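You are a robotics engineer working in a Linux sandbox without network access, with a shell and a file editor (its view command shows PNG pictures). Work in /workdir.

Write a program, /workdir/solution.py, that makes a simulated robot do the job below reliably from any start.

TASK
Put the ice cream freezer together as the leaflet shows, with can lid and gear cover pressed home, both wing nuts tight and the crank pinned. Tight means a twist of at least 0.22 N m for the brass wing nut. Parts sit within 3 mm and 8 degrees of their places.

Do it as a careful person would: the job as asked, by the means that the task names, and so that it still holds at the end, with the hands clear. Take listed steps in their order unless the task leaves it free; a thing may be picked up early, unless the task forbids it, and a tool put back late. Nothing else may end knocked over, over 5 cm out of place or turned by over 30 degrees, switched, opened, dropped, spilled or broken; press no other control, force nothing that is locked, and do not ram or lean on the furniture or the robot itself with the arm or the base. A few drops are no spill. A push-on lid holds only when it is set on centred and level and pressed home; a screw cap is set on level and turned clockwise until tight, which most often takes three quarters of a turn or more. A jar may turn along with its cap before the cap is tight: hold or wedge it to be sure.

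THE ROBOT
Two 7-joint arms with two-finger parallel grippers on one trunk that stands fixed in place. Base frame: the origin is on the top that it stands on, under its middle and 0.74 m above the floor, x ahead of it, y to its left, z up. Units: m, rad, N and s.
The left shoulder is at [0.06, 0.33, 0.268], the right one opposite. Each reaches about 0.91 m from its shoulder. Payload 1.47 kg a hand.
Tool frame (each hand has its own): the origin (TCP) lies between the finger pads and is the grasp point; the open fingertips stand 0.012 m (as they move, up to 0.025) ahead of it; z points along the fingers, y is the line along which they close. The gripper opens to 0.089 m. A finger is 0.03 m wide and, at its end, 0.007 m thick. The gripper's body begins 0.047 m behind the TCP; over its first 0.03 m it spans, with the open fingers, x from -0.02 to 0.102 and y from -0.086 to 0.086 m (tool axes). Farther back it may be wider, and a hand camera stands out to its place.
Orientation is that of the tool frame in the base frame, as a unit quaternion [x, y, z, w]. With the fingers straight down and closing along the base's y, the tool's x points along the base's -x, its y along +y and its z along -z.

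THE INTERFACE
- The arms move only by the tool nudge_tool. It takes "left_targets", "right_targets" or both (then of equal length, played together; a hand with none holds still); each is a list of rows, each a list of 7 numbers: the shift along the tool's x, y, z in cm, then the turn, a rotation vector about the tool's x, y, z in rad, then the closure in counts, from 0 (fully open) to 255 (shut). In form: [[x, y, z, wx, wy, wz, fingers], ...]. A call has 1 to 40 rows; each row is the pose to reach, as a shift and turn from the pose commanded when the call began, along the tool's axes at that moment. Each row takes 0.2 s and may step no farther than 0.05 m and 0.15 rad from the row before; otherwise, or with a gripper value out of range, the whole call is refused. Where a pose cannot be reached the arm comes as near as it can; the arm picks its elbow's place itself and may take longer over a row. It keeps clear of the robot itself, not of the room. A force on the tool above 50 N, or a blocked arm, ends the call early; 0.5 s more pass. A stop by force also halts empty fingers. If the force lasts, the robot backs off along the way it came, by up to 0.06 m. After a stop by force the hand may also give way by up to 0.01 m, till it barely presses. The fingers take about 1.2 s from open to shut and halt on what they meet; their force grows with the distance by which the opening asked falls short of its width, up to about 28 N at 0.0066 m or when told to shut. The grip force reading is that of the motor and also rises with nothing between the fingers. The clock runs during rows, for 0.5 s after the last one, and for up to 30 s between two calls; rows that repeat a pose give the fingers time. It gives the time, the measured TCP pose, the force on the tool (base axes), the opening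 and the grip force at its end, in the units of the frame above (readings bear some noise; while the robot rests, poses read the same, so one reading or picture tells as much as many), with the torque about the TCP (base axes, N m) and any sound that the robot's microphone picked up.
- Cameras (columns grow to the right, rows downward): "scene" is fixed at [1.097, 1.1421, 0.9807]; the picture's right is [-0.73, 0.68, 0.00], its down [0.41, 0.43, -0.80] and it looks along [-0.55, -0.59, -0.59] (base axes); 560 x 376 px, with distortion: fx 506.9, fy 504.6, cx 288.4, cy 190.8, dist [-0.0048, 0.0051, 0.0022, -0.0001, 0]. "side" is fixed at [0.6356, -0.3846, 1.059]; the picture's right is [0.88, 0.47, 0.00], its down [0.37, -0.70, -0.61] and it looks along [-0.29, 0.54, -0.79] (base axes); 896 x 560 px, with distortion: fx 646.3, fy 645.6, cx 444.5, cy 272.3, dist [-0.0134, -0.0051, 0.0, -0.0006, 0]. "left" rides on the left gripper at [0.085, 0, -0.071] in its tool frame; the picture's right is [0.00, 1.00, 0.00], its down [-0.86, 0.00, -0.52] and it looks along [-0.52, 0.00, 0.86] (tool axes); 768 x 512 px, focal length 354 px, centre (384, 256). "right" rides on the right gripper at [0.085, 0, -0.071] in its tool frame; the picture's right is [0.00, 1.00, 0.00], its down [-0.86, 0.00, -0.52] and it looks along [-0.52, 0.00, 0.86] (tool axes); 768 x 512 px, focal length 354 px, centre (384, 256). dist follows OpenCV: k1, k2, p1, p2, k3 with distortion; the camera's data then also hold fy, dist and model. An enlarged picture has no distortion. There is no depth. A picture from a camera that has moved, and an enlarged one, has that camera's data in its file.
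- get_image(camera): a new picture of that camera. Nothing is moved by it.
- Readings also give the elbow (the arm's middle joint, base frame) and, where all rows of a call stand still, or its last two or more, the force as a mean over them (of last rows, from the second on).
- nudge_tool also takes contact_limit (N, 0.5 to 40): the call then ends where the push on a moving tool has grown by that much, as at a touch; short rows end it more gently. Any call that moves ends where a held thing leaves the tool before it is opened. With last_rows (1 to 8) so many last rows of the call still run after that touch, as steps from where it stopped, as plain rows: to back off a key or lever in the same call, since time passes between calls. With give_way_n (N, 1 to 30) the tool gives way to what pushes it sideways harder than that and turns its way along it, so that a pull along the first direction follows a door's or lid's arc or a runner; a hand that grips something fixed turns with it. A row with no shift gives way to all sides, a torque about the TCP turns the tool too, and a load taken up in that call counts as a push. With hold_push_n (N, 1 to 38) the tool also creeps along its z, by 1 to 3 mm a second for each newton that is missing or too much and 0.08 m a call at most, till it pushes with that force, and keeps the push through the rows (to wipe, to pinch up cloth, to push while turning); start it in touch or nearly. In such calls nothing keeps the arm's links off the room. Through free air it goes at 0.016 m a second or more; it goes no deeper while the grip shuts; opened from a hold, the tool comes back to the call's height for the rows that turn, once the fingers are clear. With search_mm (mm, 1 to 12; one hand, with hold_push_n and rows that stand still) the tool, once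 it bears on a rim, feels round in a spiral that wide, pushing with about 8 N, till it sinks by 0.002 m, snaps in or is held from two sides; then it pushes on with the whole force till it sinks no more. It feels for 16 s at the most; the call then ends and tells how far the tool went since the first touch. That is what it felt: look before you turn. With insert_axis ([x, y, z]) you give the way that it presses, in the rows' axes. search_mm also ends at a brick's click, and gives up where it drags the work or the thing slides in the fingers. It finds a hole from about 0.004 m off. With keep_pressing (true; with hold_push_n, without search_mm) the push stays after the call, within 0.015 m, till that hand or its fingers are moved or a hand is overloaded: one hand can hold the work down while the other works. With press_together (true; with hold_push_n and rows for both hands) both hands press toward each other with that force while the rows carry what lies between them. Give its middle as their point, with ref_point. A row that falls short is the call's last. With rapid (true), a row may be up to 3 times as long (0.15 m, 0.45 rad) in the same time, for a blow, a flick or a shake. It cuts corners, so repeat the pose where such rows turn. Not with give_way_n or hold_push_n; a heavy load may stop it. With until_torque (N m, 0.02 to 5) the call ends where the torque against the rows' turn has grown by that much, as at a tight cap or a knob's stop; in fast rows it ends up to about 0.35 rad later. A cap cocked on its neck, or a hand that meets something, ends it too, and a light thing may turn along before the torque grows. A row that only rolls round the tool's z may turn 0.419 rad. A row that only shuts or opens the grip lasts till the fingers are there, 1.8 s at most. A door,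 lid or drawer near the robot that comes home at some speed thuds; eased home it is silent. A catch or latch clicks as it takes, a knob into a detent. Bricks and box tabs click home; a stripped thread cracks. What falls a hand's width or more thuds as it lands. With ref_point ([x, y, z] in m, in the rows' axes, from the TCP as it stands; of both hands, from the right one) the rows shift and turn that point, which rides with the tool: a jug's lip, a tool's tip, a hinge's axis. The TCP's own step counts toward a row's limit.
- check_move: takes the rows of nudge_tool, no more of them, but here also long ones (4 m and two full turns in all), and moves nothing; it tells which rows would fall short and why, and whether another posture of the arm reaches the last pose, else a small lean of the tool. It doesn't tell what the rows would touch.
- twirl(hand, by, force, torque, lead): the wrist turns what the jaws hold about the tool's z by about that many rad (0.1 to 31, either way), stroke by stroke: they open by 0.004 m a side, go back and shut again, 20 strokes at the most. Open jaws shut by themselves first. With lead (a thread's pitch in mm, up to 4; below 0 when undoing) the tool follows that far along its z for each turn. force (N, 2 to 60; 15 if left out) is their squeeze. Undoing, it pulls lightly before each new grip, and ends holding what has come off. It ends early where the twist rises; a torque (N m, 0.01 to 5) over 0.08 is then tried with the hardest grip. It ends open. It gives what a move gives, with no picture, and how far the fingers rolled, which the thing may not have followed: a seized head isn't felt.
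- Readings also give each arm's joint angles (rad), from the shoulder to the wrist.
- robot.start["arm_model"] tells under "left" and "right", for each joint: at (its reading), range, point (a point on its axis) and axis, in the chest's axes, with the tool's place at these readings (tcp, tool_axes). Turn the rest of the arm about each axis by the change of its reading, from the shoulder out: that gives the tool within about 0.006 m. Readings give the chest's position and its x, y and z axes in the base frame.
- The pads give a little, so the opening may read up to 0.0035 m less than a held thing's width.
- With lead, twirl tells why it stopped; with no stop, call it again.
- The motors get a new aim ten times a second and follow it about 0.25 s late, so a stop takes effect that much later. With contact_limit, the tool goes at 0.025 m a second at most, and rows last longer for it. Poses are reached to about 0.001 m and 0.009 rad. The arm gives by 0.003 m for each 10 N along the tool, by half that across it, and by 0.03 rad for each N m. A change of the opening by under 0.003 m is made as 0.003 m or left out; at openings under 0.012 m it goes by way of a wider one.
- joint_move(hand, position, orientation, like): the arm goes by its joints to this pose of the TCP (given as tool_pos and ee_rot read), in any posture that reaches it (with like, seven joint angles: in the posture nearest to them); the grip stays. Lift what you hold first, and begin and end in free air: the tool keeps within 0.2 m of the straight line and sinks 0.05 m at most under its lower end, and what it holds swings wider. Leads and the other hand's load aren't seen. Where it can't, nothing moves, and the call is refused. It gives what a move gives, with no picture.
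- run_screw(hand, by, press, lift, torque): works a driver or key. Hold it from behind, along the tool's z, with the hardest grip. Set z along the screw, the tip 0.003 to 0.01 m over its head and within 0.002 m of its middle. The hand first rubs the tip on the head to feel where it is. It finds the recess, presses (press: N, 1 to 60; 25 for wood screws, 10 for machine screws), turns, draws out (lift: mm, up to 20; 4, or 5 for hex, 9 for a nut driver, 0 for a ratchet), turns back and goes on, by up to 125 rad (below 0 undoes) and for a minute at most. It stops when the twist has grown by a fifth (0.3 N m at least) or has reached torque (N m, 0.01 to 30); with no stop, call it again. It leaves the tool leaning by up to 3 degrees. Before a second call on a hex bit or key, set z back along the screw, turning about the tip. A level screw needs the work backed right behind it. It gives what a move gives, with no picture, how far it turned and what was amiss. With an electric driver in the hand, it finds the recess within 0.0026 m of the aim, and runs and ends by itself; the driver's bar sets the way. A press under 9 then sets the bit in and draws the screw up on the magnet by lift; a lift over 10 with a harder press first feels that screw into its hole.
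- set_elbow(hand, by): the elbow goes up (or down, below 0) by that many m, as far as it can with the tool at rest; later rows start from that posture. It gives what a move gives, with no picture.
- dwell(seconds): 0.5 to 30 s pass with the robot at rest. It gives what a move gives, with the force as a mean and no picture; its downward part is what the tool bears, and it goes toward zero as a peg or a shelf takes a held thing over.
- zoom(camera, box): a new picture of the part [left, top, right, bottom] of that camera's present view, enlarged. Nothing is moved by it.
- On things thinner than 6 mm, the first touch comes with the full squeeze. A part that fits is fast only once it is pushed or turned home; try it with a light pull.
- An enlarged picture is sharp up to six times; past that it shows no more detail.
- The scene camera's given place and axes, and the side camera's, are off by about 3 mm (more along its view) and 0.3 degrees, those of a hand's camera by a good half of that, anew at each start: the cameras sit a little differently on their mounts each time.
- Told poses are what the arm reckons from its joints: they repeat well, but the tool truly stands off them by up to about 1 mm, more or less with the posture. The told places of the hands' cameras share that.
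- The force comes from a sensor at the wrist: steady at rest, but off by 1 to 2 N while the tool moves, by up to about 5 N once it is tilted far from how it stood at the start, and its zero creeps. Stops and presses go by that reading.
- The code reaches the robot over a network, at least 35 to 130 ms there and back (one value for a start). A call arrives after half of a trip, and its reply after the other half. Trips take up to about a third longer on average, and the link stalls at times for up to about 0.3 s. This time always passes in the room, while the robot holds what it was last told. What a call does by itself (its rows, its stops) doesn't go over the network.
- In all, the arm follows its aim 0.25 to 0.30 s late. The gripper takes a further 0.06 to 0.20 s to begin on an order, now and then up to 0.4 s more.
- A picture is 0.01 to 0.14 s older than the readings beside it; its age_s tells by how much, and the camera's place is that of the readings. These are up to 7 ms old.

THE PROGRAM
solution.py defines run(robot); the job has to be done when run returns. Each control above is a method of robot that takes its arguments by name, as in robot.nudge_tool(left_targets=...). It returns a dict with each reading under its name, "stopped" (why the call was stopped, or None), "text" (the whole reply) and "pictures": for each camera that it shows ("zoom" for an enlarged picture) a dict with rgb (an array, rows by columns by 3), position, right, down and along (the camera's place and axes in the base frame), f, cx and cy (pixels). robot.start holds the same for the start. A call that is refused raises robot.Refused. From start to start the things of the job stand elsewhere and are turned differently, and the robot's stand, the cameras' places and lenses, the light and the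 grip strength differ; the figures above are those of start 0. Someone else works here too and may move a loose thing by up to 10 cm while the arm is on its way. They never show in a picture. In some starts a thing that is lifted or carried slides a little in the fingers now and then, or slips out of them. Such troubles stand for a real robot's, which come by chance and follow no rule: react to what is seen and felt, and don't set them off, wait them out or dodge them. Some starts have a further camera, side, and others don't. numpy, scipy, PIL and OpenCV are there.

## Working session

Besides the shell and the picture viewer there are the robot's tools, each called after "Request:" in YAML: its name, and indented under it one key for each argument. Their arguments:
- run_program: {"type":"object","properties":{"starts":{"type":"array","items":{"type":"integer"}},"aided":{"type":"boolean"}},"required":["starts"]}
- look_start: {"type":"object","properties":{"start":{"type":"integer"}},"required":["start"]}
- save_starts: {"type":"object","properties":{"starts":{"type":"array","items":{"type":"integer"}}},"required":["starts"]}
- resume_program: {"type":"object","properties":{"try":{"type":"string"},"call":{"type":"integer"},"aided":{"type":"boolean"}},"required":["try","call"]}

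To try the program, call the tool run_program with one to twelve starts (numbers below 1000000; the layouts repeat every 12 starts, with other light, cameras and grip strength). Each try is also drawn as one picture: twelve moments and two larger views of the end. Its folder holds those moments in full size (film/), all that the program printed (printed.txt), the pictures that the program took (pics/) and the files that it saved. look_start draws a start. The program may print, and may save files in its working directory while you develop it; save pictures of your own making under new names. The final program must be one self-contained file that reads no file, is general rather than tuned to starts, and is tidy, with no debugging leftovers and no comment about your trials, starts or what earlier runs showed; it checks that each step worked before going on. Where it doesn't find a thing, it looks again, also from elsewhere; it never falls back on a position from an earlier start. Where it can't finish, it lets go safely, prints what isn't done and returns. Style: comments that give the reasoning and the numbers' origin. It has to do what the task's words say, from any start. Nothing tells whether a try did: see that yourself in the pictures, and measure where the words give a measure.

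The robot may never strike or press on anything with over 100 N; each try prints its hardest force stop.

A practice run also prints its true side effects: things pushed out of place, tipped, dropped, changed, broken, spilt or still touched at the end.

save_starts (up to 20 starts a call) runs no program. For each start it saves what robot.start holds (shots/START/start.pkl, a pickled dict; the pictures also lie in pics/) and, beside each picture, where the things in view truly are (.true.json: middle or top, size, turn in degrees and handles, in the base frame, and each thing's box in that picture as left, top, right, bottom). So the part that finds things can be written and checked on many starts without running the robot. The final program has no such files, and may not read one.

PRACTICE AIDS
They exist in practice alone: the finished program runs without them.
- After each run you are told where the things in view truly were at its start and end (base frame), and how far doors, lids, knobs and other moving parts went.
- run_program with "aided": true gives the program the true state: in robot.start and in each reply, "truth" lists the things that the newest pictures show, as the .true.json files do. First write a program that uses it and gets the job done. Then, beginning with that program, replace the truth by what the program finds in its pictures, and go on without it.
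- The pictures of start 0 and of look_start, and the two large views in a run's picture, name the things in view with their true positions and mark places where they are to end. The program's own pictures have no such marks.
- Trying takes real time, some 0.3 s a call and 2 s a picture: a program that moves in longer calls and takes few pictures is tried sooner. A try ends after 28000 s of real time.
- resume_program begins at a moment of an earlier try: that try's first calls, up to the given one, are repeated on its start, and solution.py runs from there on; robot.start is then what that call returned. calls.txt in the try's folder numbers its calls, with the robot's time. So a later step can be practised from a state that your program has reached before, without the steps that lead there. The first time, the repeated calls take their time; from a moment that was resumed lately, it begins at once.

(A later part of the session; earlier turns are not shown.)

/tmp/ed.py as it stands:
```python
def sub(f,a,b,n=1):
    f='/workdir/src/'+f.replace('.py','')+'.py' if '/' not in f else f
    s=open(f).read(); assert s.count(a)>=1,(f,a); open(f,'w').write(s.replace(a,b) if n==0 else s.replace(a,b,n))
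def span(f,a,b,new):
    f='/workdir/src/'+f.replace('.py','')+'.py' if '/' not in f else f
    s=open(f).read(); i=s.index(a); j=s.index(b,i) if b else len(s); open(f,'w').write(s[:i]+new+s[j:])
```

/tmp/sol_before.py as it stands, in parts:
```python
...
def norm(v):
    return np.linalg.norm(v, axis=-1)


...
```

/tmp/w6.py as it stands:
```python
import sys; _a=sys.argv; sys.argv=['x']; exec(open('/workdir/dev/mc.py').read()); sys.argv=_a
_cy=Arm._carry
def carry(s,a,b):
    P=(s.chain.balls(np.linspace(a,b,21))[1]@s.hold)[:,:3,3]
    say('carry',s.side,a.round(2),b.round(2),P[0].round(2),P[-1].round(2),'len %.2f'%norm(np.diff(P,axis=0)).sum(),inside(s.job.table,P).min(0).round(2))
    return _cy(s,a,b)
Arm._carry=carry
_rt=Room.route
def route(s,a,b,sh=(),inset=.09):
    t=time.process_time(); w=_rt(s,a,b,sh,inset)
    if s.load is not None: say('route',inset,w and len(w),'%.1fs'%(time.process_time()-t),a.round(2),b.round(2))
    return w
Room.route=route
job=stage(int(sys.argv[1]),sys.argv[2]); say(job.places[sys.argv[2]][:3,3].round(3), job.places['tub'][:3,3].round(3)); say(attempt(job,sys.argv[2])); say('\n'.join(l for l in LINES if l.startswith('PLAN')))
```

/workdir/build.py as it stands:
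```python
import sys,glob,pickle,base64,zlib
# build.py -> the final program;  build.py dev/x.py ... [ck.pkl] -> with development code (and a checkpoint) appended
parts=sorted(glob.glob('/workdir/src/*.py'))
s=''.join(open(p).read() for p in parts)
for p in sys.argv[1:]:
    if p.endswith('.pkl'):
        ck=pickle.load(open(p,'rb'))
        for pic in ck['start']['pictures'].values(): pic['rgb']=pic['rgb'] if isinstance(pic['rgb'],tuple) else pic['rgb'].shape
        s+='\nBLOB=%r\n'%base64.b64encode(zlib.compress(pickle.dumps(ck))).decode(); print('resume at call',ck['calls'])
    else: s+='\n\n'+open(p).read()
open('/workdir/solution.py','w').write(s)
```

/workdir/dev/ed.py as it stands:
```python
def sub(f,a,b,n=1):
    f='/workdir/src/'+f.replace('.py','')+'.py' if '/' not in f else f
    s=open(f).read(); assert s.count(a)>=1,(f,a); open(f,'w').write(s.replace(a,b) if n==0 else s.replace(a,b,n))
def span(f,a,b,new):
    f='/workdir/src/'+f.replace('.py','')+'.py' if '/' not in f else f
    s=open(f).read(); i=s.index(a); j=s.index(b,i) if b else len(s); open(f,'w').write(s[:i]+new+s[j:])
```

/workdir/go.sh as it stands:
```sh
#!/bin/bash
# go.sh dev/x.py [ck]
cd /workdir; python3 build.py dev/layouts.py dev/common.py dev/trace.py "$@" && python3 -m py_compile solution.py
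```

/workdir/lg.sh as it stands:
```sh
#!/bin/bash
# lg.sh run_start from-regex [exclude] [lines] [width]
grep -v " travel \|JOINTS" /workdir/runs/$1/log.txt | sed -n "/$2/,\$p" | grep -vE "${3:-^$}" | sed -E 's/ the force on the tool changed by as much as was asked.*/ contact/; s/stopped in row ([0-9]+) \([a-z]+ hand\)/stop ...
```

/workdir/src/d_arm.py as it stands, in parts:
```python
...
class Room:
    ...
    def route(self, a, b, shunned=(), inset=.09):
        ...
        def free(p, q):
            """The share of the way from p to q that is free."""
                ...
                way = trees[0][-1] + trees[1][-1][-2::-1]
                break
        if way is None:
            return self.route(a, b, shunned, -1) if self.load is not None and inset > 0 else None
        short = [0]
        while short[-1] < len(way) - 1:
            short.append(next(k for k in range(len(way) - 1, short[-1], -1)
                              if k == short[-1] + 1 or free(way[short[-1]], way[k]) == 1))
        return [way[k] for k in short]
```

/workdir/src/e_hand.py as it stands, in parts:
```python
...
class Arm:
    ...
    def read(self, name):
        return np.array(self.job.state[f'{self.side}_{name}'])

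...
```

```bash
cd /workdir && cat > /tmp/e3.py <<'EOF'
exec(open('/workdir/dev/ed.py').read())
sub('d_arm', """        return [way[k] for k in short]""", """        way = [way[k] for k in short]
        # With a load the corners are drawn in, so that it goes no higher and farther than need be.
        for share in () if self.load is None else (.6, .4, .25):
            for k in range(1, len(way) - 1):
                before, corner, after = way[k - 1:k + 2]
                legs = norm(corner - before), norm(after - corner)
                corner = corner + share * (np.average([after, before], 0, legs) - corner)
                if free(before, corner) == 1 and free(corner, after) == 1:
                    way[k] = corner
        return way""")
EOF
python3 /tmp/e3.py && ./go.sh && (timeout 400 python3 /tmp/w6.py 9 "nut 1" > /tmp/o1 & (timeout 150 python3 /tmp/w6.py 10 "can";  timeout 200 python3 /tmp/w6.py 3 "nut 1") > /tmp/o2; wait); cat /tmp/o1 /tmp/o2 | cut -c1-200
```

```text
[ 0.53  -0.006  0.009] [0.467 0.173 0.   ]
route 0.09 2 0.1s [ 0.75  0.82 -0.02  1.31 -0.33  1.41 -0.63] [ 0.92  0.53  0.    1.78 -0.06  1.33 -0.09]
carry left [ 0.75  0.82 -0.02  1.31 -0.33  1.41 -0.63] [ 0.92  0.53  0.    1.78 -0.06  1.33 -0.09] [ 0.53 -0.01  0.05] [ 0.35 -0.03  0.05] len 0.19 [0.59 0.46 0.04 0.78]
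route 0.09 3 1.0s [ 0.86  0.13 -0.    2.42 -0.    0.59 -1.23] [ 0.29  0.58  0.14  1.96  0.74  1.44 -2.62]
carry right [ 0.86  0.13 -0.    2.42 -0.    0.59 -1.23] [ 0.86 -0.01 -0.    2.38 -0.    0.77 -1.23] [ 0.35 -0.03  0.05] [ 0.35 -0.03  0.11] len 0.06 [0.59 0.46 0.15 0.93]
carry right [ 0.86 -0.01 -0.    2.38 -0.    0.77 -1.23] [ 0.29  0.58  0.14  1.96  0.74  1.44 -2.62] [ 0.35 -0.03  0.11] [ 0.34 -0.02  0.04] len 0.11 [0.57 0.44 0.14 0.92]
route 0.09 4 2.0s [-0.03  0.17  0.85  2.43 -0.22  0.61 -0.05] [ 0.87  0.8   0.4   0.81 -0.29  1.58 -1.25]
carry right [-0.03  0.17  0.85  2.43 -0.22  0.61 -0.05] [ 0.62  0.26  0.65  2.19 -0.26  1.1  -0.76] [ 0.34 -0.02  0.04] [0.2  0.02 0.06] len 0.15 [0.45 0.4  0.17 0.92]
carry right [ 0.62  0.26  0.65  2.19 -0.26  1.1  -0.76] [ 0.8   0.49  0.5   1.31 -0.27  1.33 -1.16] [0.2  0.02 0.06] [0.32 0.24 0.26] len 0.32 [0.38 0.4  0.29 0.76]
carry right [ 0.8   0.49  0.5   1.31 -0.27  1.33 -1.16] [ 0.87  0.8   0.4   0.81 -0.29  1.58 -1.25] [0.32 0.24 0.26] [0.39 0.24 0.24] len 0.07 [0.38 0.63 0.32 0.7 ]
(True, "l16 r3 r0 51s {'PRINT FAKE: row not reached right [ 0.992  0.965  0.312  0.364 -0.265  1.826 -1.303]': 1}")
PLAN nut 1 cost 14.9 left grip 16 stop [346. -30.   9.] 41.2s
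PLAN nut 1 cost 9.4 right grip 3 stop [340. -20.   0.] 3.7s
PLAN nut 1 cost 5.4 right grip 0 stop False 1.0s
[0.153 0.036 0.   ] [0.29  0.216 0.   ]
route 0.09 4 7.7s [ 1.2  -0.26 -0.    2.41 -0.    1.   -0.12] [ 1.14  0.31 -0.    1.19 -0.    1.64  1.14]
carry right [ 1.2  -0.26 -0.    2.41 -0.    1.   -0.12] [ 1.27 -0.5  -0.06  2.27 -0.36  1.56  0.8 ] [0.15 0.04 0.04] [ 0.26 -0.09  0.15] len 0.20 [0.37 0.36 0.26 0.91]
carry right [ 1.27 -0.5  -0.06  2.27 -0.36  1.56  0.8 ] [ 1.22  0.05 -0.01  1.45 -0.05  1.51  1.03] [ 0.26 -0.09  0.15] [0.26 0.2  0.27] len 0.32 [0.48 0.36 0.26 0.75]
carry right [ 1.22  0.05 -0.01  1.45 -0.05  1.51  1.03] [ 1.14  0.31 -0.    1.19 -0.    1.64  1.14] [0.26 0.2  0.27] [0.29 0.22 0.23] len 0.05 [0.48 0.65 0.23 0.73]
(True, 'r1 12s ')
PLAN can cost 1.8 right grip 1 stop False 3.2s
[0.449 0.126 0.009] [0.295 0.224 0.   ]
route 0.09 5 4.6s [ 0.84  0.67  0.    1.58 -0.    0.89  0.85] [ 0.76  0.73 -0.04  2.29 -0.35 -0.98  0.07]
carry right [ 0.84  0.67  0.    1.58 -0.    0.89  0.85] [ 0.8   0.33  0.06  2.19 -0.51  0.52  0.36] [0.45 0.13 0.05] [0.4  0.03 0.04] len 0.11 [0.62 0.48 0.07 0.82]
carry right [ 0.8   0.33  0.06  2.19 -0.51  0.52  0.36] [ 0.64  0.19  0.03  2.36 -0.66 -0.56  0.4 ] [0.4  0.03 0.04] [0.45 0.13 0.22] len 0.22 [0.62 0.48 0.07 0.82]
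carry right [ 0.64  0.19  0.03  2.36 -0.66 -0.56  0.4 ] [ 0.75  0.53 -0.03  2.36 -0.4  -0.86  0.13] [0.45 0.13 0.22] [0.45 0.13 0.1 ] len 0.12 [0.67 0.58 0.07 0.82]
carry right [ 0.75  0.53 -0.03  2.36 -0.4  -0.86  0.13] [ 0.76  0.73 -0.04  2.29 -0.35 -0.98  0.07] [0.45 0.13 0.1 ] [0.45 0.13 0.04] len 0.06 [0.67 0.58 0.07 0.82]
route 0.09 4 4.1s [ 0.87  0.61 -0.    1.67 -0.    0.86  1.39] [ 1.34  0.28  0.    1.57 -0.    1.29 -0.34]
carry right [ 0.87  0.61 -0.    1.67 -0.    0.86  1.39] [ 0.9   0.58 -0.04  1.62 -0.01  0.9   1.29] [0.45 0.13 0.04] [0.46 0.14 0.08] len 0.04 [0.67 0.58 0.06 0.81]
carry right [ 0.9   0.58 -0.04  1.62 -0.01  0.9   1.29] [ 0.88 -0.04  0.16  1.53  0.2   0.96  1.17] [0.46 0.14 0.08] [0.34 0.21 0.51] len 0.47 [0.56 0.59 0.06 0.73]
carry right [ 0.88 -0.04  0.16  1.53  0.2   0.96  1.17] [ 1.34  0.28  0.    1.57 -0.    1.29 -0.34] [0.34 0.21 0.51] [0.19 0.21 0.24] len 0.31 [0.41 0.66 0.18 0.72]
(True, 'r3 r0 15s ')
PLAN nut 1 cost 9.8 right grip 3 stop [445. 126.   0.] 3.6s
PLAN nut 1 cost 5.1 right grip 0 stop False 0.9s
```

```bash
cd /workdir && python3 build.py && python3 dev/lint.py; awk 'length>124' solution.py | head; ./go.sh && rm -rf /tmp/src_046 && cp -r src /tmp/src_046 && df -h /workdir | tail -n 1
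```

```text
undefined {}
unknown attrs {'arm': 1962, 'posture': 2431}
unused names ['_']
unused attrs []
long lines [] lines 2537
/dev/vda        252G   20G   62G  25% /
```

Request:
run_program:
  starts: [98,99,100,101,102,103,104,105,106,107]

```text
start 98: the program ran to its end; ended at 1318 s after 777 calls; force stops 0; side effects: none; picture: runs/046_start98/film.png
truly, at the start (base frame, m): ice cream tub middle [0.282, 0.266, 0.11], turned 91.0 degrees; cream can middle [0.205, 0.083, 0.078], turned -49.0 degrees; ice cream dasher middle [0.363, 0.015, 0.032], turned -92.0 degrees; gear frame middle [0.265, 0.463, 0.016], turned 90.0 degrees; bevel gear middle [0.453, 0.343, 0.013], turned -68.0 degrees; freezer crank middle [0.392, 0.508, 0.013], turned 97.0 degrees; crank pin middle [0.149, 0.633, 0.02], turned -37.0 degrees; cream can lid middle [0.214, -0.168, 0.014], turned 123.0 degrees; brass wing nut middle [0.428, 0.131, 0.009], turned -88.0 degrees; brass wing nut middle [0.487, 0.192, 0.009], turned 137.0 degrees; gear cover middle [0.399, 0.644, 0.018], turned -179.0 degrees; pin block middle [0.382, 0.57, 0.014], turned 90.0 degrees
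truly, at the end (base frame, m): ice cream tub middle [0.299, 0.234, 0.11], turned 91.0 degrees; cream can middle [0.3, 0.233, 0.102], turned -49.0 degrees; ice cream dasher middle [0.3, 0.233, 0.131], turned 75.0 degrees; gear frame middle [0.299, 0.286, 0.216], turned 91.0 degrees; bevel gear middle [0.3, 0.233, 0.223], turned -98.0 degrees; freezer crank middle [0.297, 0.371, 0.18], turned 91.0 degrees; crank pin middle [0.297, 0.359, 0.225], turned -67.0 degrees; cream can lid middle [0.3, 0.233, 0.184], turned 152.0 degrees; brass wing nut middle [0.193, 0.231, 0.222], turned 74.0 degrees; brass wing nut middle [0.405, 0.234, 0.222], turned -138.0 degrees; gear cover middle [0.299, 0.233, 0.244], turned 122.0 degrees; pin block middle [0.382, 0.57, 0.014], turned 90.0 degrees; leaflet middle [-0.041, 0.667, 0.133], turned 71.0 degrees
no hand can take the nut 1 to its place as it lies; trying again
the freezer is put together

start 99: the program ran to its end; ended at 1239 s after 747 calls; force stops 0; side effects: none; picture: runs/046_start99/film.png
truly, at the start (base frame, m): ice cream tub middle [0.275, 0.259, 0.11], turned 86.0 degrees; cream can middle [0.239, 0.057, 0.078], turned 87.0 degrees; ice cream dasher middle [0.353, -0.011, 0.032], turned -98.0 degrees; gear frame middle [0.265, 0.463, 0.016], turned 90.0 degrees; bevel gear middle [0.105, 0.596, 0.013], turned -121.0 degrees; freezer crank middle [0.344, 0.477, 0.013], turned 105.0 degrees; crank pin middle [0.165, 0.572, 0.02], turned -59.0 degrees; cream can lid middle [0.213, -0.093, 0.014], turned -77.0 degrees; brass wing nut middle [0.461, 0.126, 0.009], turned 89.0 degrees; brass wing nut middle [0.458, 0.293, 0.009], turned -94.0 degrees; gear cover middle [0.219, 0.668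, 0.018], turned -160.0 degrees; pin block middle [0.382, 0.57, 0.014], turned 90.0 degrees
truly, at the end (base frame, m): ice cream tub middle [0.292, 0.24, 0.11], turned 97.0 degrees; cream can middle [0.293, 0.238, 0.102], turned 94.0 degrees; ice cream dasher middle [0.293, 0.238, 0.131], turned 53.0 degrees; gear frame middle [0.286, 0.291, 0.216], turned 97.0 degrees; bevel gear middle [0.292, 0.239, 0.223], turned 158.0 degrees; freezer crank middle [0.275, 0.375, 0.18], turned 97.0 degrees; crank pin middle [0.277, 0.364, 0.225], turned -142.0 degrees; cream can lid middle [0.293, 0.238, 0.184], turned -11.0 degrees; brass wing nut middle [0.187, 0.225, 0.222], turned -98.0 degrees; brass wing nut middle [0.398, 0.252, 0.222], turned -129.0 degrees; gear cover middle [0.292, 0.239, 0.244], turned 119.0 degrees; pin block middle [0.382, 0.57, 0.014], turned 90.0 degrees
the nut 1 is not where it was; trying again
the freezer is put together

start 100: the program ran to its end; ended at 1317 s after 767 calls; force stops 0; side effects: none; picture: runs/046_start100/film.png
truly, at the start (base frame, m): ice cream tub middle [0.25, 0.247, 0.11], turned 87.0 degrees; cream can middle [0.052, 0.118, 0.078], turned 180.0 degrees; ice cream dasher middle [0.358, 0.017, 0.032], turned -92.0 degrees; gear frame middle [0.265, 0.463, 0.016], turned 90.0 degrees; bevel gear middle [0.085, 0.567, 0.013], turned -111.0 degrees; freezer crank middle [0.33, 0.496, 0.013], turned 81.0 degrees; crank pin middle [0.265, 0.645, 0.02], turned -178.0 degrees; cream can lid middle [0.24, -0.113, 0.014], turned -13.0 degrees; brass wing nut middle [0.426, 0.227, 0.009], turned 82.0 degrees; brass wing nut middle [0.463, 0.36, 0.009], turned -44.0 degrees; gear cover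 middle [0.46, 0.479, 0.018], turned 141.0 degrees; pin block middle [0.382, 0.57, 0.014], turned 90.0 degrees
truly, at the end (base frame, m): ice cream tub middle [0.265, 0.215, 0.11], turned 96.0 degrees; cream can middle [0.265, 0.212, 0.102], turned 128.0 degrees; ice cream dasher middle [0.265, 0.212, 0.131], turned 51.0 degrees; gear frame middle [0.26, 0.266, 0.216], turned 96.0 degrees; bevel gear middle [0.266, 0.213, 0.223], turned 136.0 degrees; freezer crank middle [0.25, 0.35, 0.18], turned 96.0 degrees; crank pin middle [0.252, 0.339, 0.225], turned 125.0 degrees; cream can lid middle [0.265, 0.212, 0.184], turned 29.0 degrees; brass wing nut middle [0.37, 0.225, 0.222], turned 167.0 degrees; brass wing nut middle [0.16, 0.201, 0.222], turned -7.0 degrees; gear cover middle [0.266, 0.213, 0.244], turned 86.0 degrees; pin block middle [0.382, 0.57, 0.014], turned 90.0 degrees
the pin is not where it was; trying again
the freezer is put together

start 101: the program ran to its end; ended at 1302 s after 761 calls; force stops 0; side effects: none; picture: runs/046_start101/film.png
truly, at the start (base frame, m): ice cream tub middle [0.269, 0.263, 0.11], turned 88.0 degrees; cream can middle [0.16, 0.041, 0.078], turned 87.0 degrees; ice cream dasher middle [0.343, -0.035, 0.032], turned -95.0 degrees; gear frame middle [0.262, 0.461, 0.016], turned 90.0 degrees; bevel gear middle [0.107, 0.63, 0.013], turned 72.0 degrees; freezer crank middle [0.343, 0.492, 0.013], turned 99.0 degrees; crank pin middle [0.167, 0.585, 0.02], turned 32.0 degrees; cream can lid middle [0.15, -0.105, 0.014], turned -108.0 degrees; brass wing nut middle [0.442, 0.353, 0.009], turned -74.0 degrees; brass wing nut middle [0.355, 0.651, 0.009], turned 135.0 degrees; gear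 cover middle [0.235, 0.611, 0.018], turned 106.0 degrees; leaflet middle [-0.088, 0.607, 0.133], turned 86.0 degrees
truly, at the end (base frame, m): ice cream tub middle [0.28, 0.233, 0.11], turned 98.0 degrees; cream can middle [0.28, 0.232, 0.102], turned 126.0 degrees; ice cream dasher middle [0.28, 0.232, 0.131], turned 54.0 degrees; gear frame middle [0.273, 0.283, 0.216], turned 98.0 degrees; bevel gear middle [0.281, 0.231, 0.223], turned -39.0 degrees; freezer crank middle [0.261, 0.367, 0.18], turned 98.0 degrees; crank pin middle [0.263, 0.356, 0.225], turned -49.0 degrees; cream can lid middle [0.28, 0.232, 0.184], turned -70.0 degrees; brass wing nut middle [0.385, 0.247, 0.222], turned 172.0 degrees; brass wing nut middle [0.176, 0.217, 0.222], turned 25.0 degrees; gear cover middle [0.281, 0.231, 0.244], turned 22.0 degrees; pin block middle [0.382, 0.57, 0.014], turned 90.0 degrees
the freezer is put together

start 102: the program ran to its end; ended at 1307 s after 779 calls; force stops 0; side effects: none; picture: runs/046_start102/film.png
truly, at the start (base frame, m): ice cream tub middle [0.388, 0.039, 0.11], turned 40.0 degrees; cream can middle [0.134, 0.143, 0.078], turned 47.0 degrees; ice cream dasher middle [0.282, -0.201, 0.032], turned -130.0 degrees; gear frame middle [0.485, 0.259, 0.016], turned 40.0 degrees; bevel gear middle [0.701, 0.127, 0.013], turned 118.0 degrees; freezer crank middle [0.587, 0.242, 0.013], turned 64.0 degrees; crank pin middle [0.672, 0.308, 0.02], turned -136.0 degrees; cream can lid middle [0.133, -0.072, 0.014], turned -104.0 degrees; brass wing nut middle [0.483, -0.105, 0.009], turned -97.0 degrees; brass wing nut middle [0.422, -0.185, 0.009], turned -52.0 degrees; gear cover middle [0.629,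 0.382, 0.018], turned 4.0 degrees; pin block middle [0.672, 0.206, 0.014], turned 45.0 degrees; leaflet middle [0.322, 0.54, 0.133], turned 45.0 degrees
truly, at the end (base frame, m): ice cream tub middle [0.388, 0.039, 0.11], turned 39.0 degrees; cream can middle [0.387, 0.038, 0.102], turned 26.0 degrees; ice cream dasher middle [0.387, 0.038, 0.131], turned 174.0 degrees; gear frame middle [0.428, 0.071, 0.216], turned 39.0 degrees; bevel gear middle [0.387, 0.037, 0.223], turned 99.0 degrees; freezer crank middle [0.493, 0.125, 0.18], turned 39.0 degrees; crank pin middle [0.484, 0.118, 0.225], turned 173.0 degrees; cream can lid middle [0.387, 0.038, 0.184], turned -66.0 degrees; brass wing nut middle [0.454, -0.044, 0.222], turned -124.0 degrees; brass wing nut middle [0.319, 0.12, 0.222], turned -123.0 degrees; gear cover middle [0.387, 0.038, 0.244], turned -46.0 degrees; leaflet middle [0.322, 0.54, 0.133], turned 45.0 degrees
the freezer is put together

start 103: the program ran to its end; ended at 1431 s after 860 calls; force stops 0; side effects: none; picture: runs/046_start103/film.png
truly, at the start (base frame, m): ice cream tub middle [0.27, 0.251, 0.11], turned 90.0 degrees; cream can middle [0.165, 0.066, 0.078], turned 6.0 degrees; ice cream dasher middle [0.377, 0.034, 0.032], turned -77.0 degrees; gear frame middle [0.266, 0.451, 0.016], turned 91.0 degrees; bevel gear middle [0.175, 0.64, 0.013], turned 49.0 degrees; freezer crank middle [0.401, 0.502, 0.013], turned 87.0 degrees; crank pin middle [0.473, 0.339, 0.02], turned -175.0 degrees; cream can lid middle [0.234, -0.084, 0.014], turned 75.0 degrees; brass wing nut middle [0.447, 0.209, 0.009], turned 6.0 degrees; brass wing nut middle [0.427, 0.262, 0.009], turned 28.0 degrees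; gear cover middle [0.295, 0.648, 0.018], turned 112.0 degrees; pin block middle [0.382, 0.57, 0.014], turned 90.0 degrees
truly, at the end (base frame, m): ice cream tub middle [0.274, 0.224, 0.11], turned 99.0 degrees; cream can middle [0.274, 0.221, 0.102], turned -44.0 degrees; ice cream dasher middle [0.275, 0.221, 0.131], turned 144.0 degrees; gear frame middle [0.265, 0.275, 0.216], turned 99.0 degrees; bevel gear middle [0.275, 0.222, 0.223], turned -43.0 degrees; freezer crank middle [0.24, 0.431, 0.051], turned 98.0 degrees; crank pin middle [0.473, 0.339, 0.02], turned -175.0 degrees; cream can lid middle [0.274, 0.221, 0.184], turned 109.0 degrees; brass wing nut middle [0.169, 0.205, 0.222], turned -111.0 degrees; brass wing nut middle [0.378, 0.239, 0.222], turned 171.0 degrees; gear cover middle [0.274, 0.222, 0.244], turned 32.0 degrees; pin block middle [0.382, 0.57, 0.014], turned 90.0 degrees; leaflet middle [-0.011, 0.695, 0.133], turned 83.0 degrees
the dasher is not where it was; trying again
the dasher is not where it was; trying again
the crank is not where it was; trying again
the crank is not to be seen; trying again
the crank is not to be seen; trying again
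the crank is not to be seen; trying again
the crank cannot be fitted; not fitted: crank, pin

start 104: the program ran to its end; ended at 1272 s after 753 calls; force stops 0; side effects: none; picture: runs/046_start104/film.png
truly, at the start (base frame, m): ice cream tub middle [0.257, 0.237, 0.11], turned 87.0 degrees; cream can middle [0.204, 0.06, 0.078], turned -13.0 degrees; ice cream dasher middle [0.388, 0.01, 0.032], turned -74.0 degrees; gear frame middle [0.223, 0.467, 0.016], turned 88.0 degrees; bevel gear middle [0.273, 0.622, 0.013], turned -25.0 degrees; freezer crank middle [0.305, 0.49, 0.013], turned 79.0 degrees; crank pin middle [0.419, 0.265, 0.02], turned 90.0 degrees; cream can lid middle [0.108, -0.117, 0.014], turned -68.0 degrees; brass wing nut middle [0.419, 0.443, 0.009], turned 133.0 degrees; brass wing nut middle [0.462, 0.152, 0.009], turned 164.0 degrees; gear cover middle [0.179, 0.683, 0.018], turned -9.0 degrees; pin block middle [0.382, 0.57, 0.014], turned 90.0 degrees
truly, at the end (base frame, m): ice cream tub middle [0.269, 0.213, 0.11], turned 98.0 degrees; cream can middle [0.27, 0.211, 0.102], turned -65.0 degrees; ice cream dasher middle [0.27, 0.211, 0.131], turned -127.0 degrees; gear frame middle [0.262, 0.264, 0.216], turned 98.0 degrees; bevel gear middle [0.27, 0.211, 0.223], turned -108.0 degrees; freezer crank middle [0.25, 0.347, 0.18], turned 98.0 degrees; crank pin middle [0.251, 0.336, 0.225], turned 98.0 degrees; cream can lid middle [0.27, 0.211, 0.184], turned -30.0 degrees; brass wing nut middle [0.374, 0.226, 0.222], turned 174.0 degrees; brass wing nut middle [0.164, 0.196, 0.222], turned -96.0 degrees; gear cover middle [0.269, 0.211, 0.244], turned -121.0 degrees; pin block middle [0.382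, 0.57, 0.014], turned 90.0 degrees
the nut 1 is not where it was; trying again
the freezer is put together

start 105: the program ran to its end; ended at 2605 s after 1452 calls; force stops 0; side effects: none; picture: runs/046_start105/film.png
truly, at the start (base frame, m): ice cream tub middle [0.467, 0.173, 0.11], turned 48.0 degrees; cream can middle [0.238, 0.233, 0.078], turned 130.0 degrees; ice cream dasher middle [0.339, -0.077, 0.032], turned -132.0 degrees; gear frame middle [0.585, 0.352, 0.016], turned 45.0 degrees; bevel gear middle [0.76, 0.518, 0.013], turned 117.0 degrees; freezer crank middle [0.688, 0.286, 0.013], turned 49.0 degrees; crank pin middle [0.67, 0.446, 0.02], turned 57.0 degrees; cream can lid middle [0.219, 0.045, 0.014], turned 127.0 degrees; brass wing nut middle [0.529, 0.006, 0.009], turned -175.0 degrees; brass wing nut middle [0.473, -0.067, 0.009], turned 118.0 degrees; gear cover middle [0.634, 0.589, 0.018], turned 0.0 degrees; leaflet middle [0.363, 0.657, 0.133], turned 45.0 degrees
truly, at the end (base frame, m): ice cream tub middle [0.475, 0.175, 0.11], turned 46.0 degrees; cream can middle [0.475, 0.174, 0.102], turned 23.0 degrees; ice cream dasher middle [0.475, 0.174, 0.131], turned 87.0 degrees; gear frame middle [0.511, 0.213, 0.216], turned 46.0 degrees; bevel gear middle [0.476, 0.174, 0.223], turned 168.0 degrees; freezer crank middle [0.57, 0.274, 0.18], turned 46.0 degrees; crank pin middle [0.735, 0.473, 0.02], turned 179.0 degrees; cream can lid middle [0.475, 0.174, 0.184], turned 167.0 degrees; brass wing nut middle [0.398, 0.247, 0.222], turned -153.0 degrees; brass wing nut middle [0.551, 0.1, 0.222], turned 62.0 degrees; gear cover middle [0.474, 0.174, 0.244], turned -46.0 degrees; leaflet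 middle [0.363, 0.657, 0.133], turned 45.0 degrees
the can is not where it was; trying again
the can is not where it was; trying again
the fingers miss the can; trying again
the fingers miss the can; trying again
the fingers miss the can; trying again
the fingers miss the can; trying again
the can is not where it was; trying again
the fingers miss the can; trying again
the fingers miss the can; trying again
the can is not where it was; trying again
the fingers miss the can; trying again
the can is not where it was; trying again
the fingers miss the can; trying again
the can is not where it was; trying again
the fingers miss the can; trying again
the can is not where it was; trying again
the fingers miss the can; trying again
the can is not where it was; trying again
the lid is not where it was; trying again
the frame has swung in the fingers; trying again
the frame has swung in the fingers; trying again
no hand can reach the place of the crank; trying again
the crank is not where it was; trying again
the pin is not where it was; trying again
the pin is not to be seen; trying again
the pin is not to be seen; trying again
the pin is not to be seen; trying again
the pin cannot be fitted; not fitted: pin

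start 106: the program ran to its end; ended at 1248 s after 734 calls; force stops 0; side effects: none; picture: runs/046_start106/film.png
truly, at the start (base frame, m): ice cream tub middle [0.27, 0.251, 0.11], turned 90.0 degrees; cream can middle [0.153, 0.036, 0.078], turned 16.0 degrees; ice cream dasher middle [0.341, 0.009, 0.032], turned -109.0 degrees; gear frame middle [0.265, 0.463, 0.016], turned 90.0 degrees; bevel gear middle [0.204, 0.619, 0.013], turned -176.0 degrees; freezer crank middle [0.337, 0.496, 0.013], turned 95.0 degrees; crank pin middle [0.335, 0.642, 0.02], turned 142.0 degrees; cream can lid middle [0.19, -0.153, 0.014], turned -92.0 degrees; brass wing nut middle [0.429, 0.464, 0.009], turned 95.0 degrees; brass wing nut middle [0.435, 0.297, 0.009], turned 26.0 degrees; gear cover middle [0.076, 0.532, 0.018], turned 148.0 degrees; leaflet middle [-0.1, 0.588, 0.133], turned 86.0 degrees
truly, at the end (base frame, m): ice cream tub middle [0.287, 0.22, 0.11], turned 90.0 degrees; cream can middle [0.288, 0.218, 0.102], turned 18.0 degrees; ice cream dasher middle [0.288, 0.218, 0.131], turned 75.0 degrees; gear frame middle [0.287, 0.271, 0.216], turned 90.0 degrees; bevel gear middle [0.287, 0.218, 0.223], turned 124.0 degrees; freezer crank middle [0.287, 0.356, 0.18], turned 90.0 degrees; crank pin middle [0.287, 0.345, 0.225], turned 111.0 degrees; cream can lid middle [0.288, 0.218, 0.184], turned -32.0 degrees; brass wing nut middle [0.393, 0.218, 0.222], turned -164.0 degrees; brass wing nut middle [0.181, 0.219, 0.222], turned -16.0 degrees; gear cover middle [0.287, 0.218, 0.244], turned 118.0 degrees; pin block middle [0.382, 0.57, 0.014], turned 90.0 degrees
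the freezer is put together

start 107: the program ran to its end; ended at 1487 s after 888 calls; force stops 0; side effects: none; picture: runs/046_start107/film.png
truly, at the start (base frame, m): ice cream tub middle [0.263, 0.248, 0.11], turned 86.0 degrees; cream can middle [0.267, 0.063, 0.078], turned 92.0 degrees; ice cream dasher middle [0.449, 0.109, 0.032], turned -86.0 degrees; gear frame middle [0.265, 0.463, 0.016], turned 90.0 degrees; bevel gear middle [0.131, 0.592, 0.013], turned -73.0 degrees; freezer crank middle [0.392, 0.475, 0.013], turned 79.0 degrees; crank pin middle [0.354, 0.674, 0.02], turned 173.0 degrees; cream can lid middle [0.289, -0.128, 0.014], turned -85.0 degrees; brass wing nut middle [0.068, 0.148, 0.009], turned 140.0 degrees; brass wing nut middle [0.457, 0.379, 0.009], turned -41.0 degrees; gear cover middle [0.282, 0.705, 0.018], turned 84.0 degrees; leaflet middle [-0.075, 0.661, 0.133], turned 91.0 degrees
truly, at the end (base frame, m): ice cream tub middle [0.295, 0.235, 0.11], turned 96.0 degrees; cream can middle [0.296, 0.232, 0.102], turned 99.0 degrees; ice cream dasher middle [0.296, 0.233, 0.131], turned 80.0 degrees; gear frame middle [0.289, 0.286, 0.216], turned 96.0 degrees; bevel gear middle [0.295, 0.233, 0.223], turned -152.0 degrees; freezer crank middle [0.281, 0.37, 0.18], turned 96.0 degrees; crank pin middle [0.282, 0.359, 0.225], turned 117.0 degrees; cream can lid middle [0.296, 0.232, 0.184], turned -54.0 degrees; brass wing nut middle [0.4, 0.244, 0.222], turned -68.0 degrees; brass wing nut middle [0.19, 0.222, 0.222], turned -11.0 degrees; gear cover middle [0.295, 0.233, 0.244], turned 0.0 degrees; pin block middle [0.382, 0.57, 0.014], turned 90.0 degrees
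the crank is not where it was; trying again
the crank is not where it was; trying again
the freezer is put together
```

```bash
cd /workdir; ls runs/046_start103/film runs/046_start105/film; ./lg.sh 046_start103 "INSTALL crank" "rate " 150 190
```

```text
runs/046_start103/film:
00_0s.png
01_56s.png
02_117s.png
03_178s.png
04_256s.png
05_360s.png
06_449s.png
07_616s.png
08_872s.png
09_1079s.png
10_1261s.png
11_1431s.png

runs/046_start105/film:
00_0s.png
01_78s.png
02_132s.png
03_222s.png
04_382s.png
05_599s.png
06_935s.png
07_1289s.png
08_1669s.png
09_1952s.png
10_2279s.png
11_2605s.png
#### INSTALL crank
PLAN crank cost 11.6 left grip 13 stop [281. 757. 10.] 2.6s
667 t=1159.7 jaws l [273.4 222.1 324.4] F [0.4 1. 0.6] Mz -0.03 w=39.3 
 fit#188 locate crank n=1 q=[0.56] d= [-1.1 0.08 0.52] r= [0.06 -0.21 0.27]
 fit#189 locate crank n=1 q=[0.74] d= [-1.17 0.84 1.67] r= [1.04 -0.4 -0.05]
672 t=1166.8 close_in l [360.2 540.4 66.1] F [0.1 0.6 0.6] Mz -0.05 w=39.3 
 fit#190 locate crank n=1 q=[0.73] d= [0.38 -0.59 0.46] r= [-0.32 -0.14 0.45]
675 t=1170.9 close_in l [361.3 526.8 33.1] F [0.5 1. 0.6] Mz -0.06 w=39.3 cl6 
676 t=1172.8 jaws l [361.5 526.8 32.9] F [0.5 0.7 0.8] Mz -0.07 w=23.7 
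677 t=1174.4 lift l [361.5 527.5 73.3] F [0.4 0.5 -0.5] Mz -0.06 w=23.7 
690 t=1199.6 lay l [256.2 673.5 62.8] F [0.5 0.5 -0.1] Mz 0.06 w=23.7 cl8 
691 t=1202.4 lay l [255.5 673.4 55.9] F [0.6 1.1 0.] Mz 0.13 w=23.7 cl3 stop10: contact
692 t=1203.7 jaws l [255.6 673.3 55.8] F [0.4 0.7 1.] Mz 0.08 w=39.5 
693 t=1205.2 release l [271.6 663.7 64.6] F [0.2 0.8 0.4] Mz 0.08 w=39.5 
694 t=1206.2 release l [310.3 638.5 84.3] F [0.3 0.5 0.3] Mz 0.07 w=39.5 
 fit#195 locate crank n=1 q=[0.64] d= [-0.23 -0.61 -0.1] r= [-0.23 0.04 -0.02]
PLAN crank cost 5.7 left grip 0 stop False 0.2s
697 t=1208.7 jaws l [309.9 638.8 84.2] F [0.5 0.8 0.5] Mz 0.1 w=39.5 
 fit#196 locate crank n=1 q=[0.76] d= [-0.1 1.49 0.06] r= [0.49 0.39 -0.25]
702 t=1214.8 close_in l [293. 776.9 64.4] F [0.3 0.9 0.7] Mz -0.01 w=39.5 
 fit#197 locate crank n=1 q=[0.65] d= [0.01 -0.14 0.04] r= [0.28 0.41 -0.07]
705 t=1218.5 close_in l [286.9 767. 31.8] F [0.2 0.9 0.6] Mz -0.02 w=39.5 cl6 
706 t=1220.0 jaws l [286.6 766.9 31.8] F [0.4 0.5 0.9] Mz -0.03 w=23.9 
707 t=1221.5 lift l [286.3 766.7 71.6] F [0.7 0.8 -0.1] Mz -0.05 w=23.9 
PRINT the crank is not where it was; trying again
719 t=1240.8 recover l [236.1 443.9 256.] F [0.5 1. 0.8] Mz -0.12 w=0.0 cl15 
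721 t=1246.1 jaws l [228.5 324.7 441.1] F [0.3 0.9 0.7] Mz -0.03 w=88.9 
 fit#200 examine frame n=2 q=[0.79 0.73] d= [0.34 -0.31 0.47] r= [0.45 0.03 -0.04]
 fit#201 examine crank n=2 q=[0.08 0.09] d= [-6.74 2.4 -0.27] r= [-0.04 -0.21 -1.76]
 fit#202 examine crank n=2 q=[0.07 0.15] d= [-5.93 3.26 1.57] r= [-5.74 3.12 -4.92]
 fit#203 examine crank n=2 q=[0.09 0.11] d= [-6.46 -2.35 -0.24] r= [0.01 -0.17 -0.91]
 fit#204 examine crank n=2 q=[0.06 0.14] d= [-3.22 -3.19 3.73] r= [-6.71 6.06 -10.13]
 detect crank 2 (0,) [] 0.5s
 detect crank 2 (0.19,) [] 0.4s
 detect crank 3 (0,) [] 0.5s
 detect crank 3 (0.19,) [] 0.4s
 detect crank 3 (0,) [] 0.5s
 detect crank 3 (0.19,) [] 0.4s
 detect crank 3 (0,) [] 0.5s
 detect crank 3 (0.19,) [] 0.4s
746 t=1281.2 jaws r [241.7 372.5 311.3] F [0.4 0.4 -0.4] Mz 0.01 w=88.4 
 detect crank 3 (0,) [] 0.4s
 detect crank 3 (0.19,) [] 0.4s
 detect crank 3 (0,) [] 0.4s
 detect crank 3 (0.19,) [] 0.4s
 detect crank 3 (0,) [] 0.5s
 detect crank 3 (0.19,) [] 0.4s
 detect crank 13 {'doubt': 0.7} [] 2.4s
PRINT the crank is not to be seen; trying again
 fit#205 examine crank n=2 q=[0.12 0.04] d= [0.13 1.84 -0.07] r= [0.03 -0.08 -0.17]
 fit#206 examine crank n=2 q=[0.07 0.16] d= [12.3 -13.74 -3.53] r= [7.12 -19.61 4.42]
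 fit#207 examine crank n=2 q=[0.13 0.05] d= [2.03 -5.79 -0.2] r= [0.4 -0.27 -0.54]
 fit#208 examine crank n=2 q=[0.15 0.11] d= [2.55 -4.84 0.02] r= [0.98 -16.04 -0.37]
 detect crank 2 (0,) [] 0.4s
 detect crank 2 (0.19,) [] 0.4s
 detect crank 3 (0,) [] 0.5s
 detect crank 3 (0.19,) [] 0.4s
 detect crank 3 (0,) [] 0.5s
 detect crank 3 (0.19,) [] 0.4s
 detect crank 3 (0,) [] 0.5s
 detect crank 3 (0.19,) [] 0.4s
 detect crank 3 (0,) [] 0.5s
 detect crank 3 (0.19,) [] 0.4s
 detect crank 3 (0,) [] 0.5s
 detect crank 3 (0.19,) [] 0.4s
 detect crank 3 (0,) [] 0.5s
 detect crank 3 (0.19,) [] 0.5s
 detect crank 13 {'doubt': 0.7} [] 2.6s
PRINT the crank is not to be seen; trying again
 fit#209 examine crank n=2 q=[0.04 0.09] d= [1.69 2.02 -0.08] r= [-0.11 0.16 0.5]
 fit#210 examine crank n=2 q=[0.12 0.14] d= [8.78 -14.44 -4.91] r= [5.02 -15.66 5.89]
 fit#211 examine crank n=2 q=[0.04 0.1] d= [2.86 -5.68 -0.06] r= [0.14 0.21 0.62]
 fit#212 examine crank n=2 q=[0.1 0.08] d= [2.58 -4.94 0.3] r= [0.79 -14.57 -2.81]
 detect crank 2 (0,) [] 0.5s
 detect crank 2 (0.19,) [] 0.4s
 detect crank 3 (0,) [] 0.5s
 detect crank 3 (0.19,) [] 0.4s
 detect crank 3 (0,) [] 0.5s
 detect crank 3 (0.19,) [] 0.4s
 detect crank 3 (0,) [] 0.5s
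 detect crank 3 (0.19,) [] 0.5s
 detect crank 3 (0,) [] 0.5s
 detect crank 3 (0.19,) [] 0.4s
 detect crank 3 (0,) [] 0.5s
 detect crank 3 (0.19,) [] 0.4s
 detect crank 3 (0,) [] 0.6s
 detect crank 3 (0.19,) [] 0.5s
 detect crank 13 {'doubt': 0.7} [] 2.7s
PRINT the crank is not to be seen; trying again
PRINT the crank cannot be fitted; not fitted: crank, pin
```

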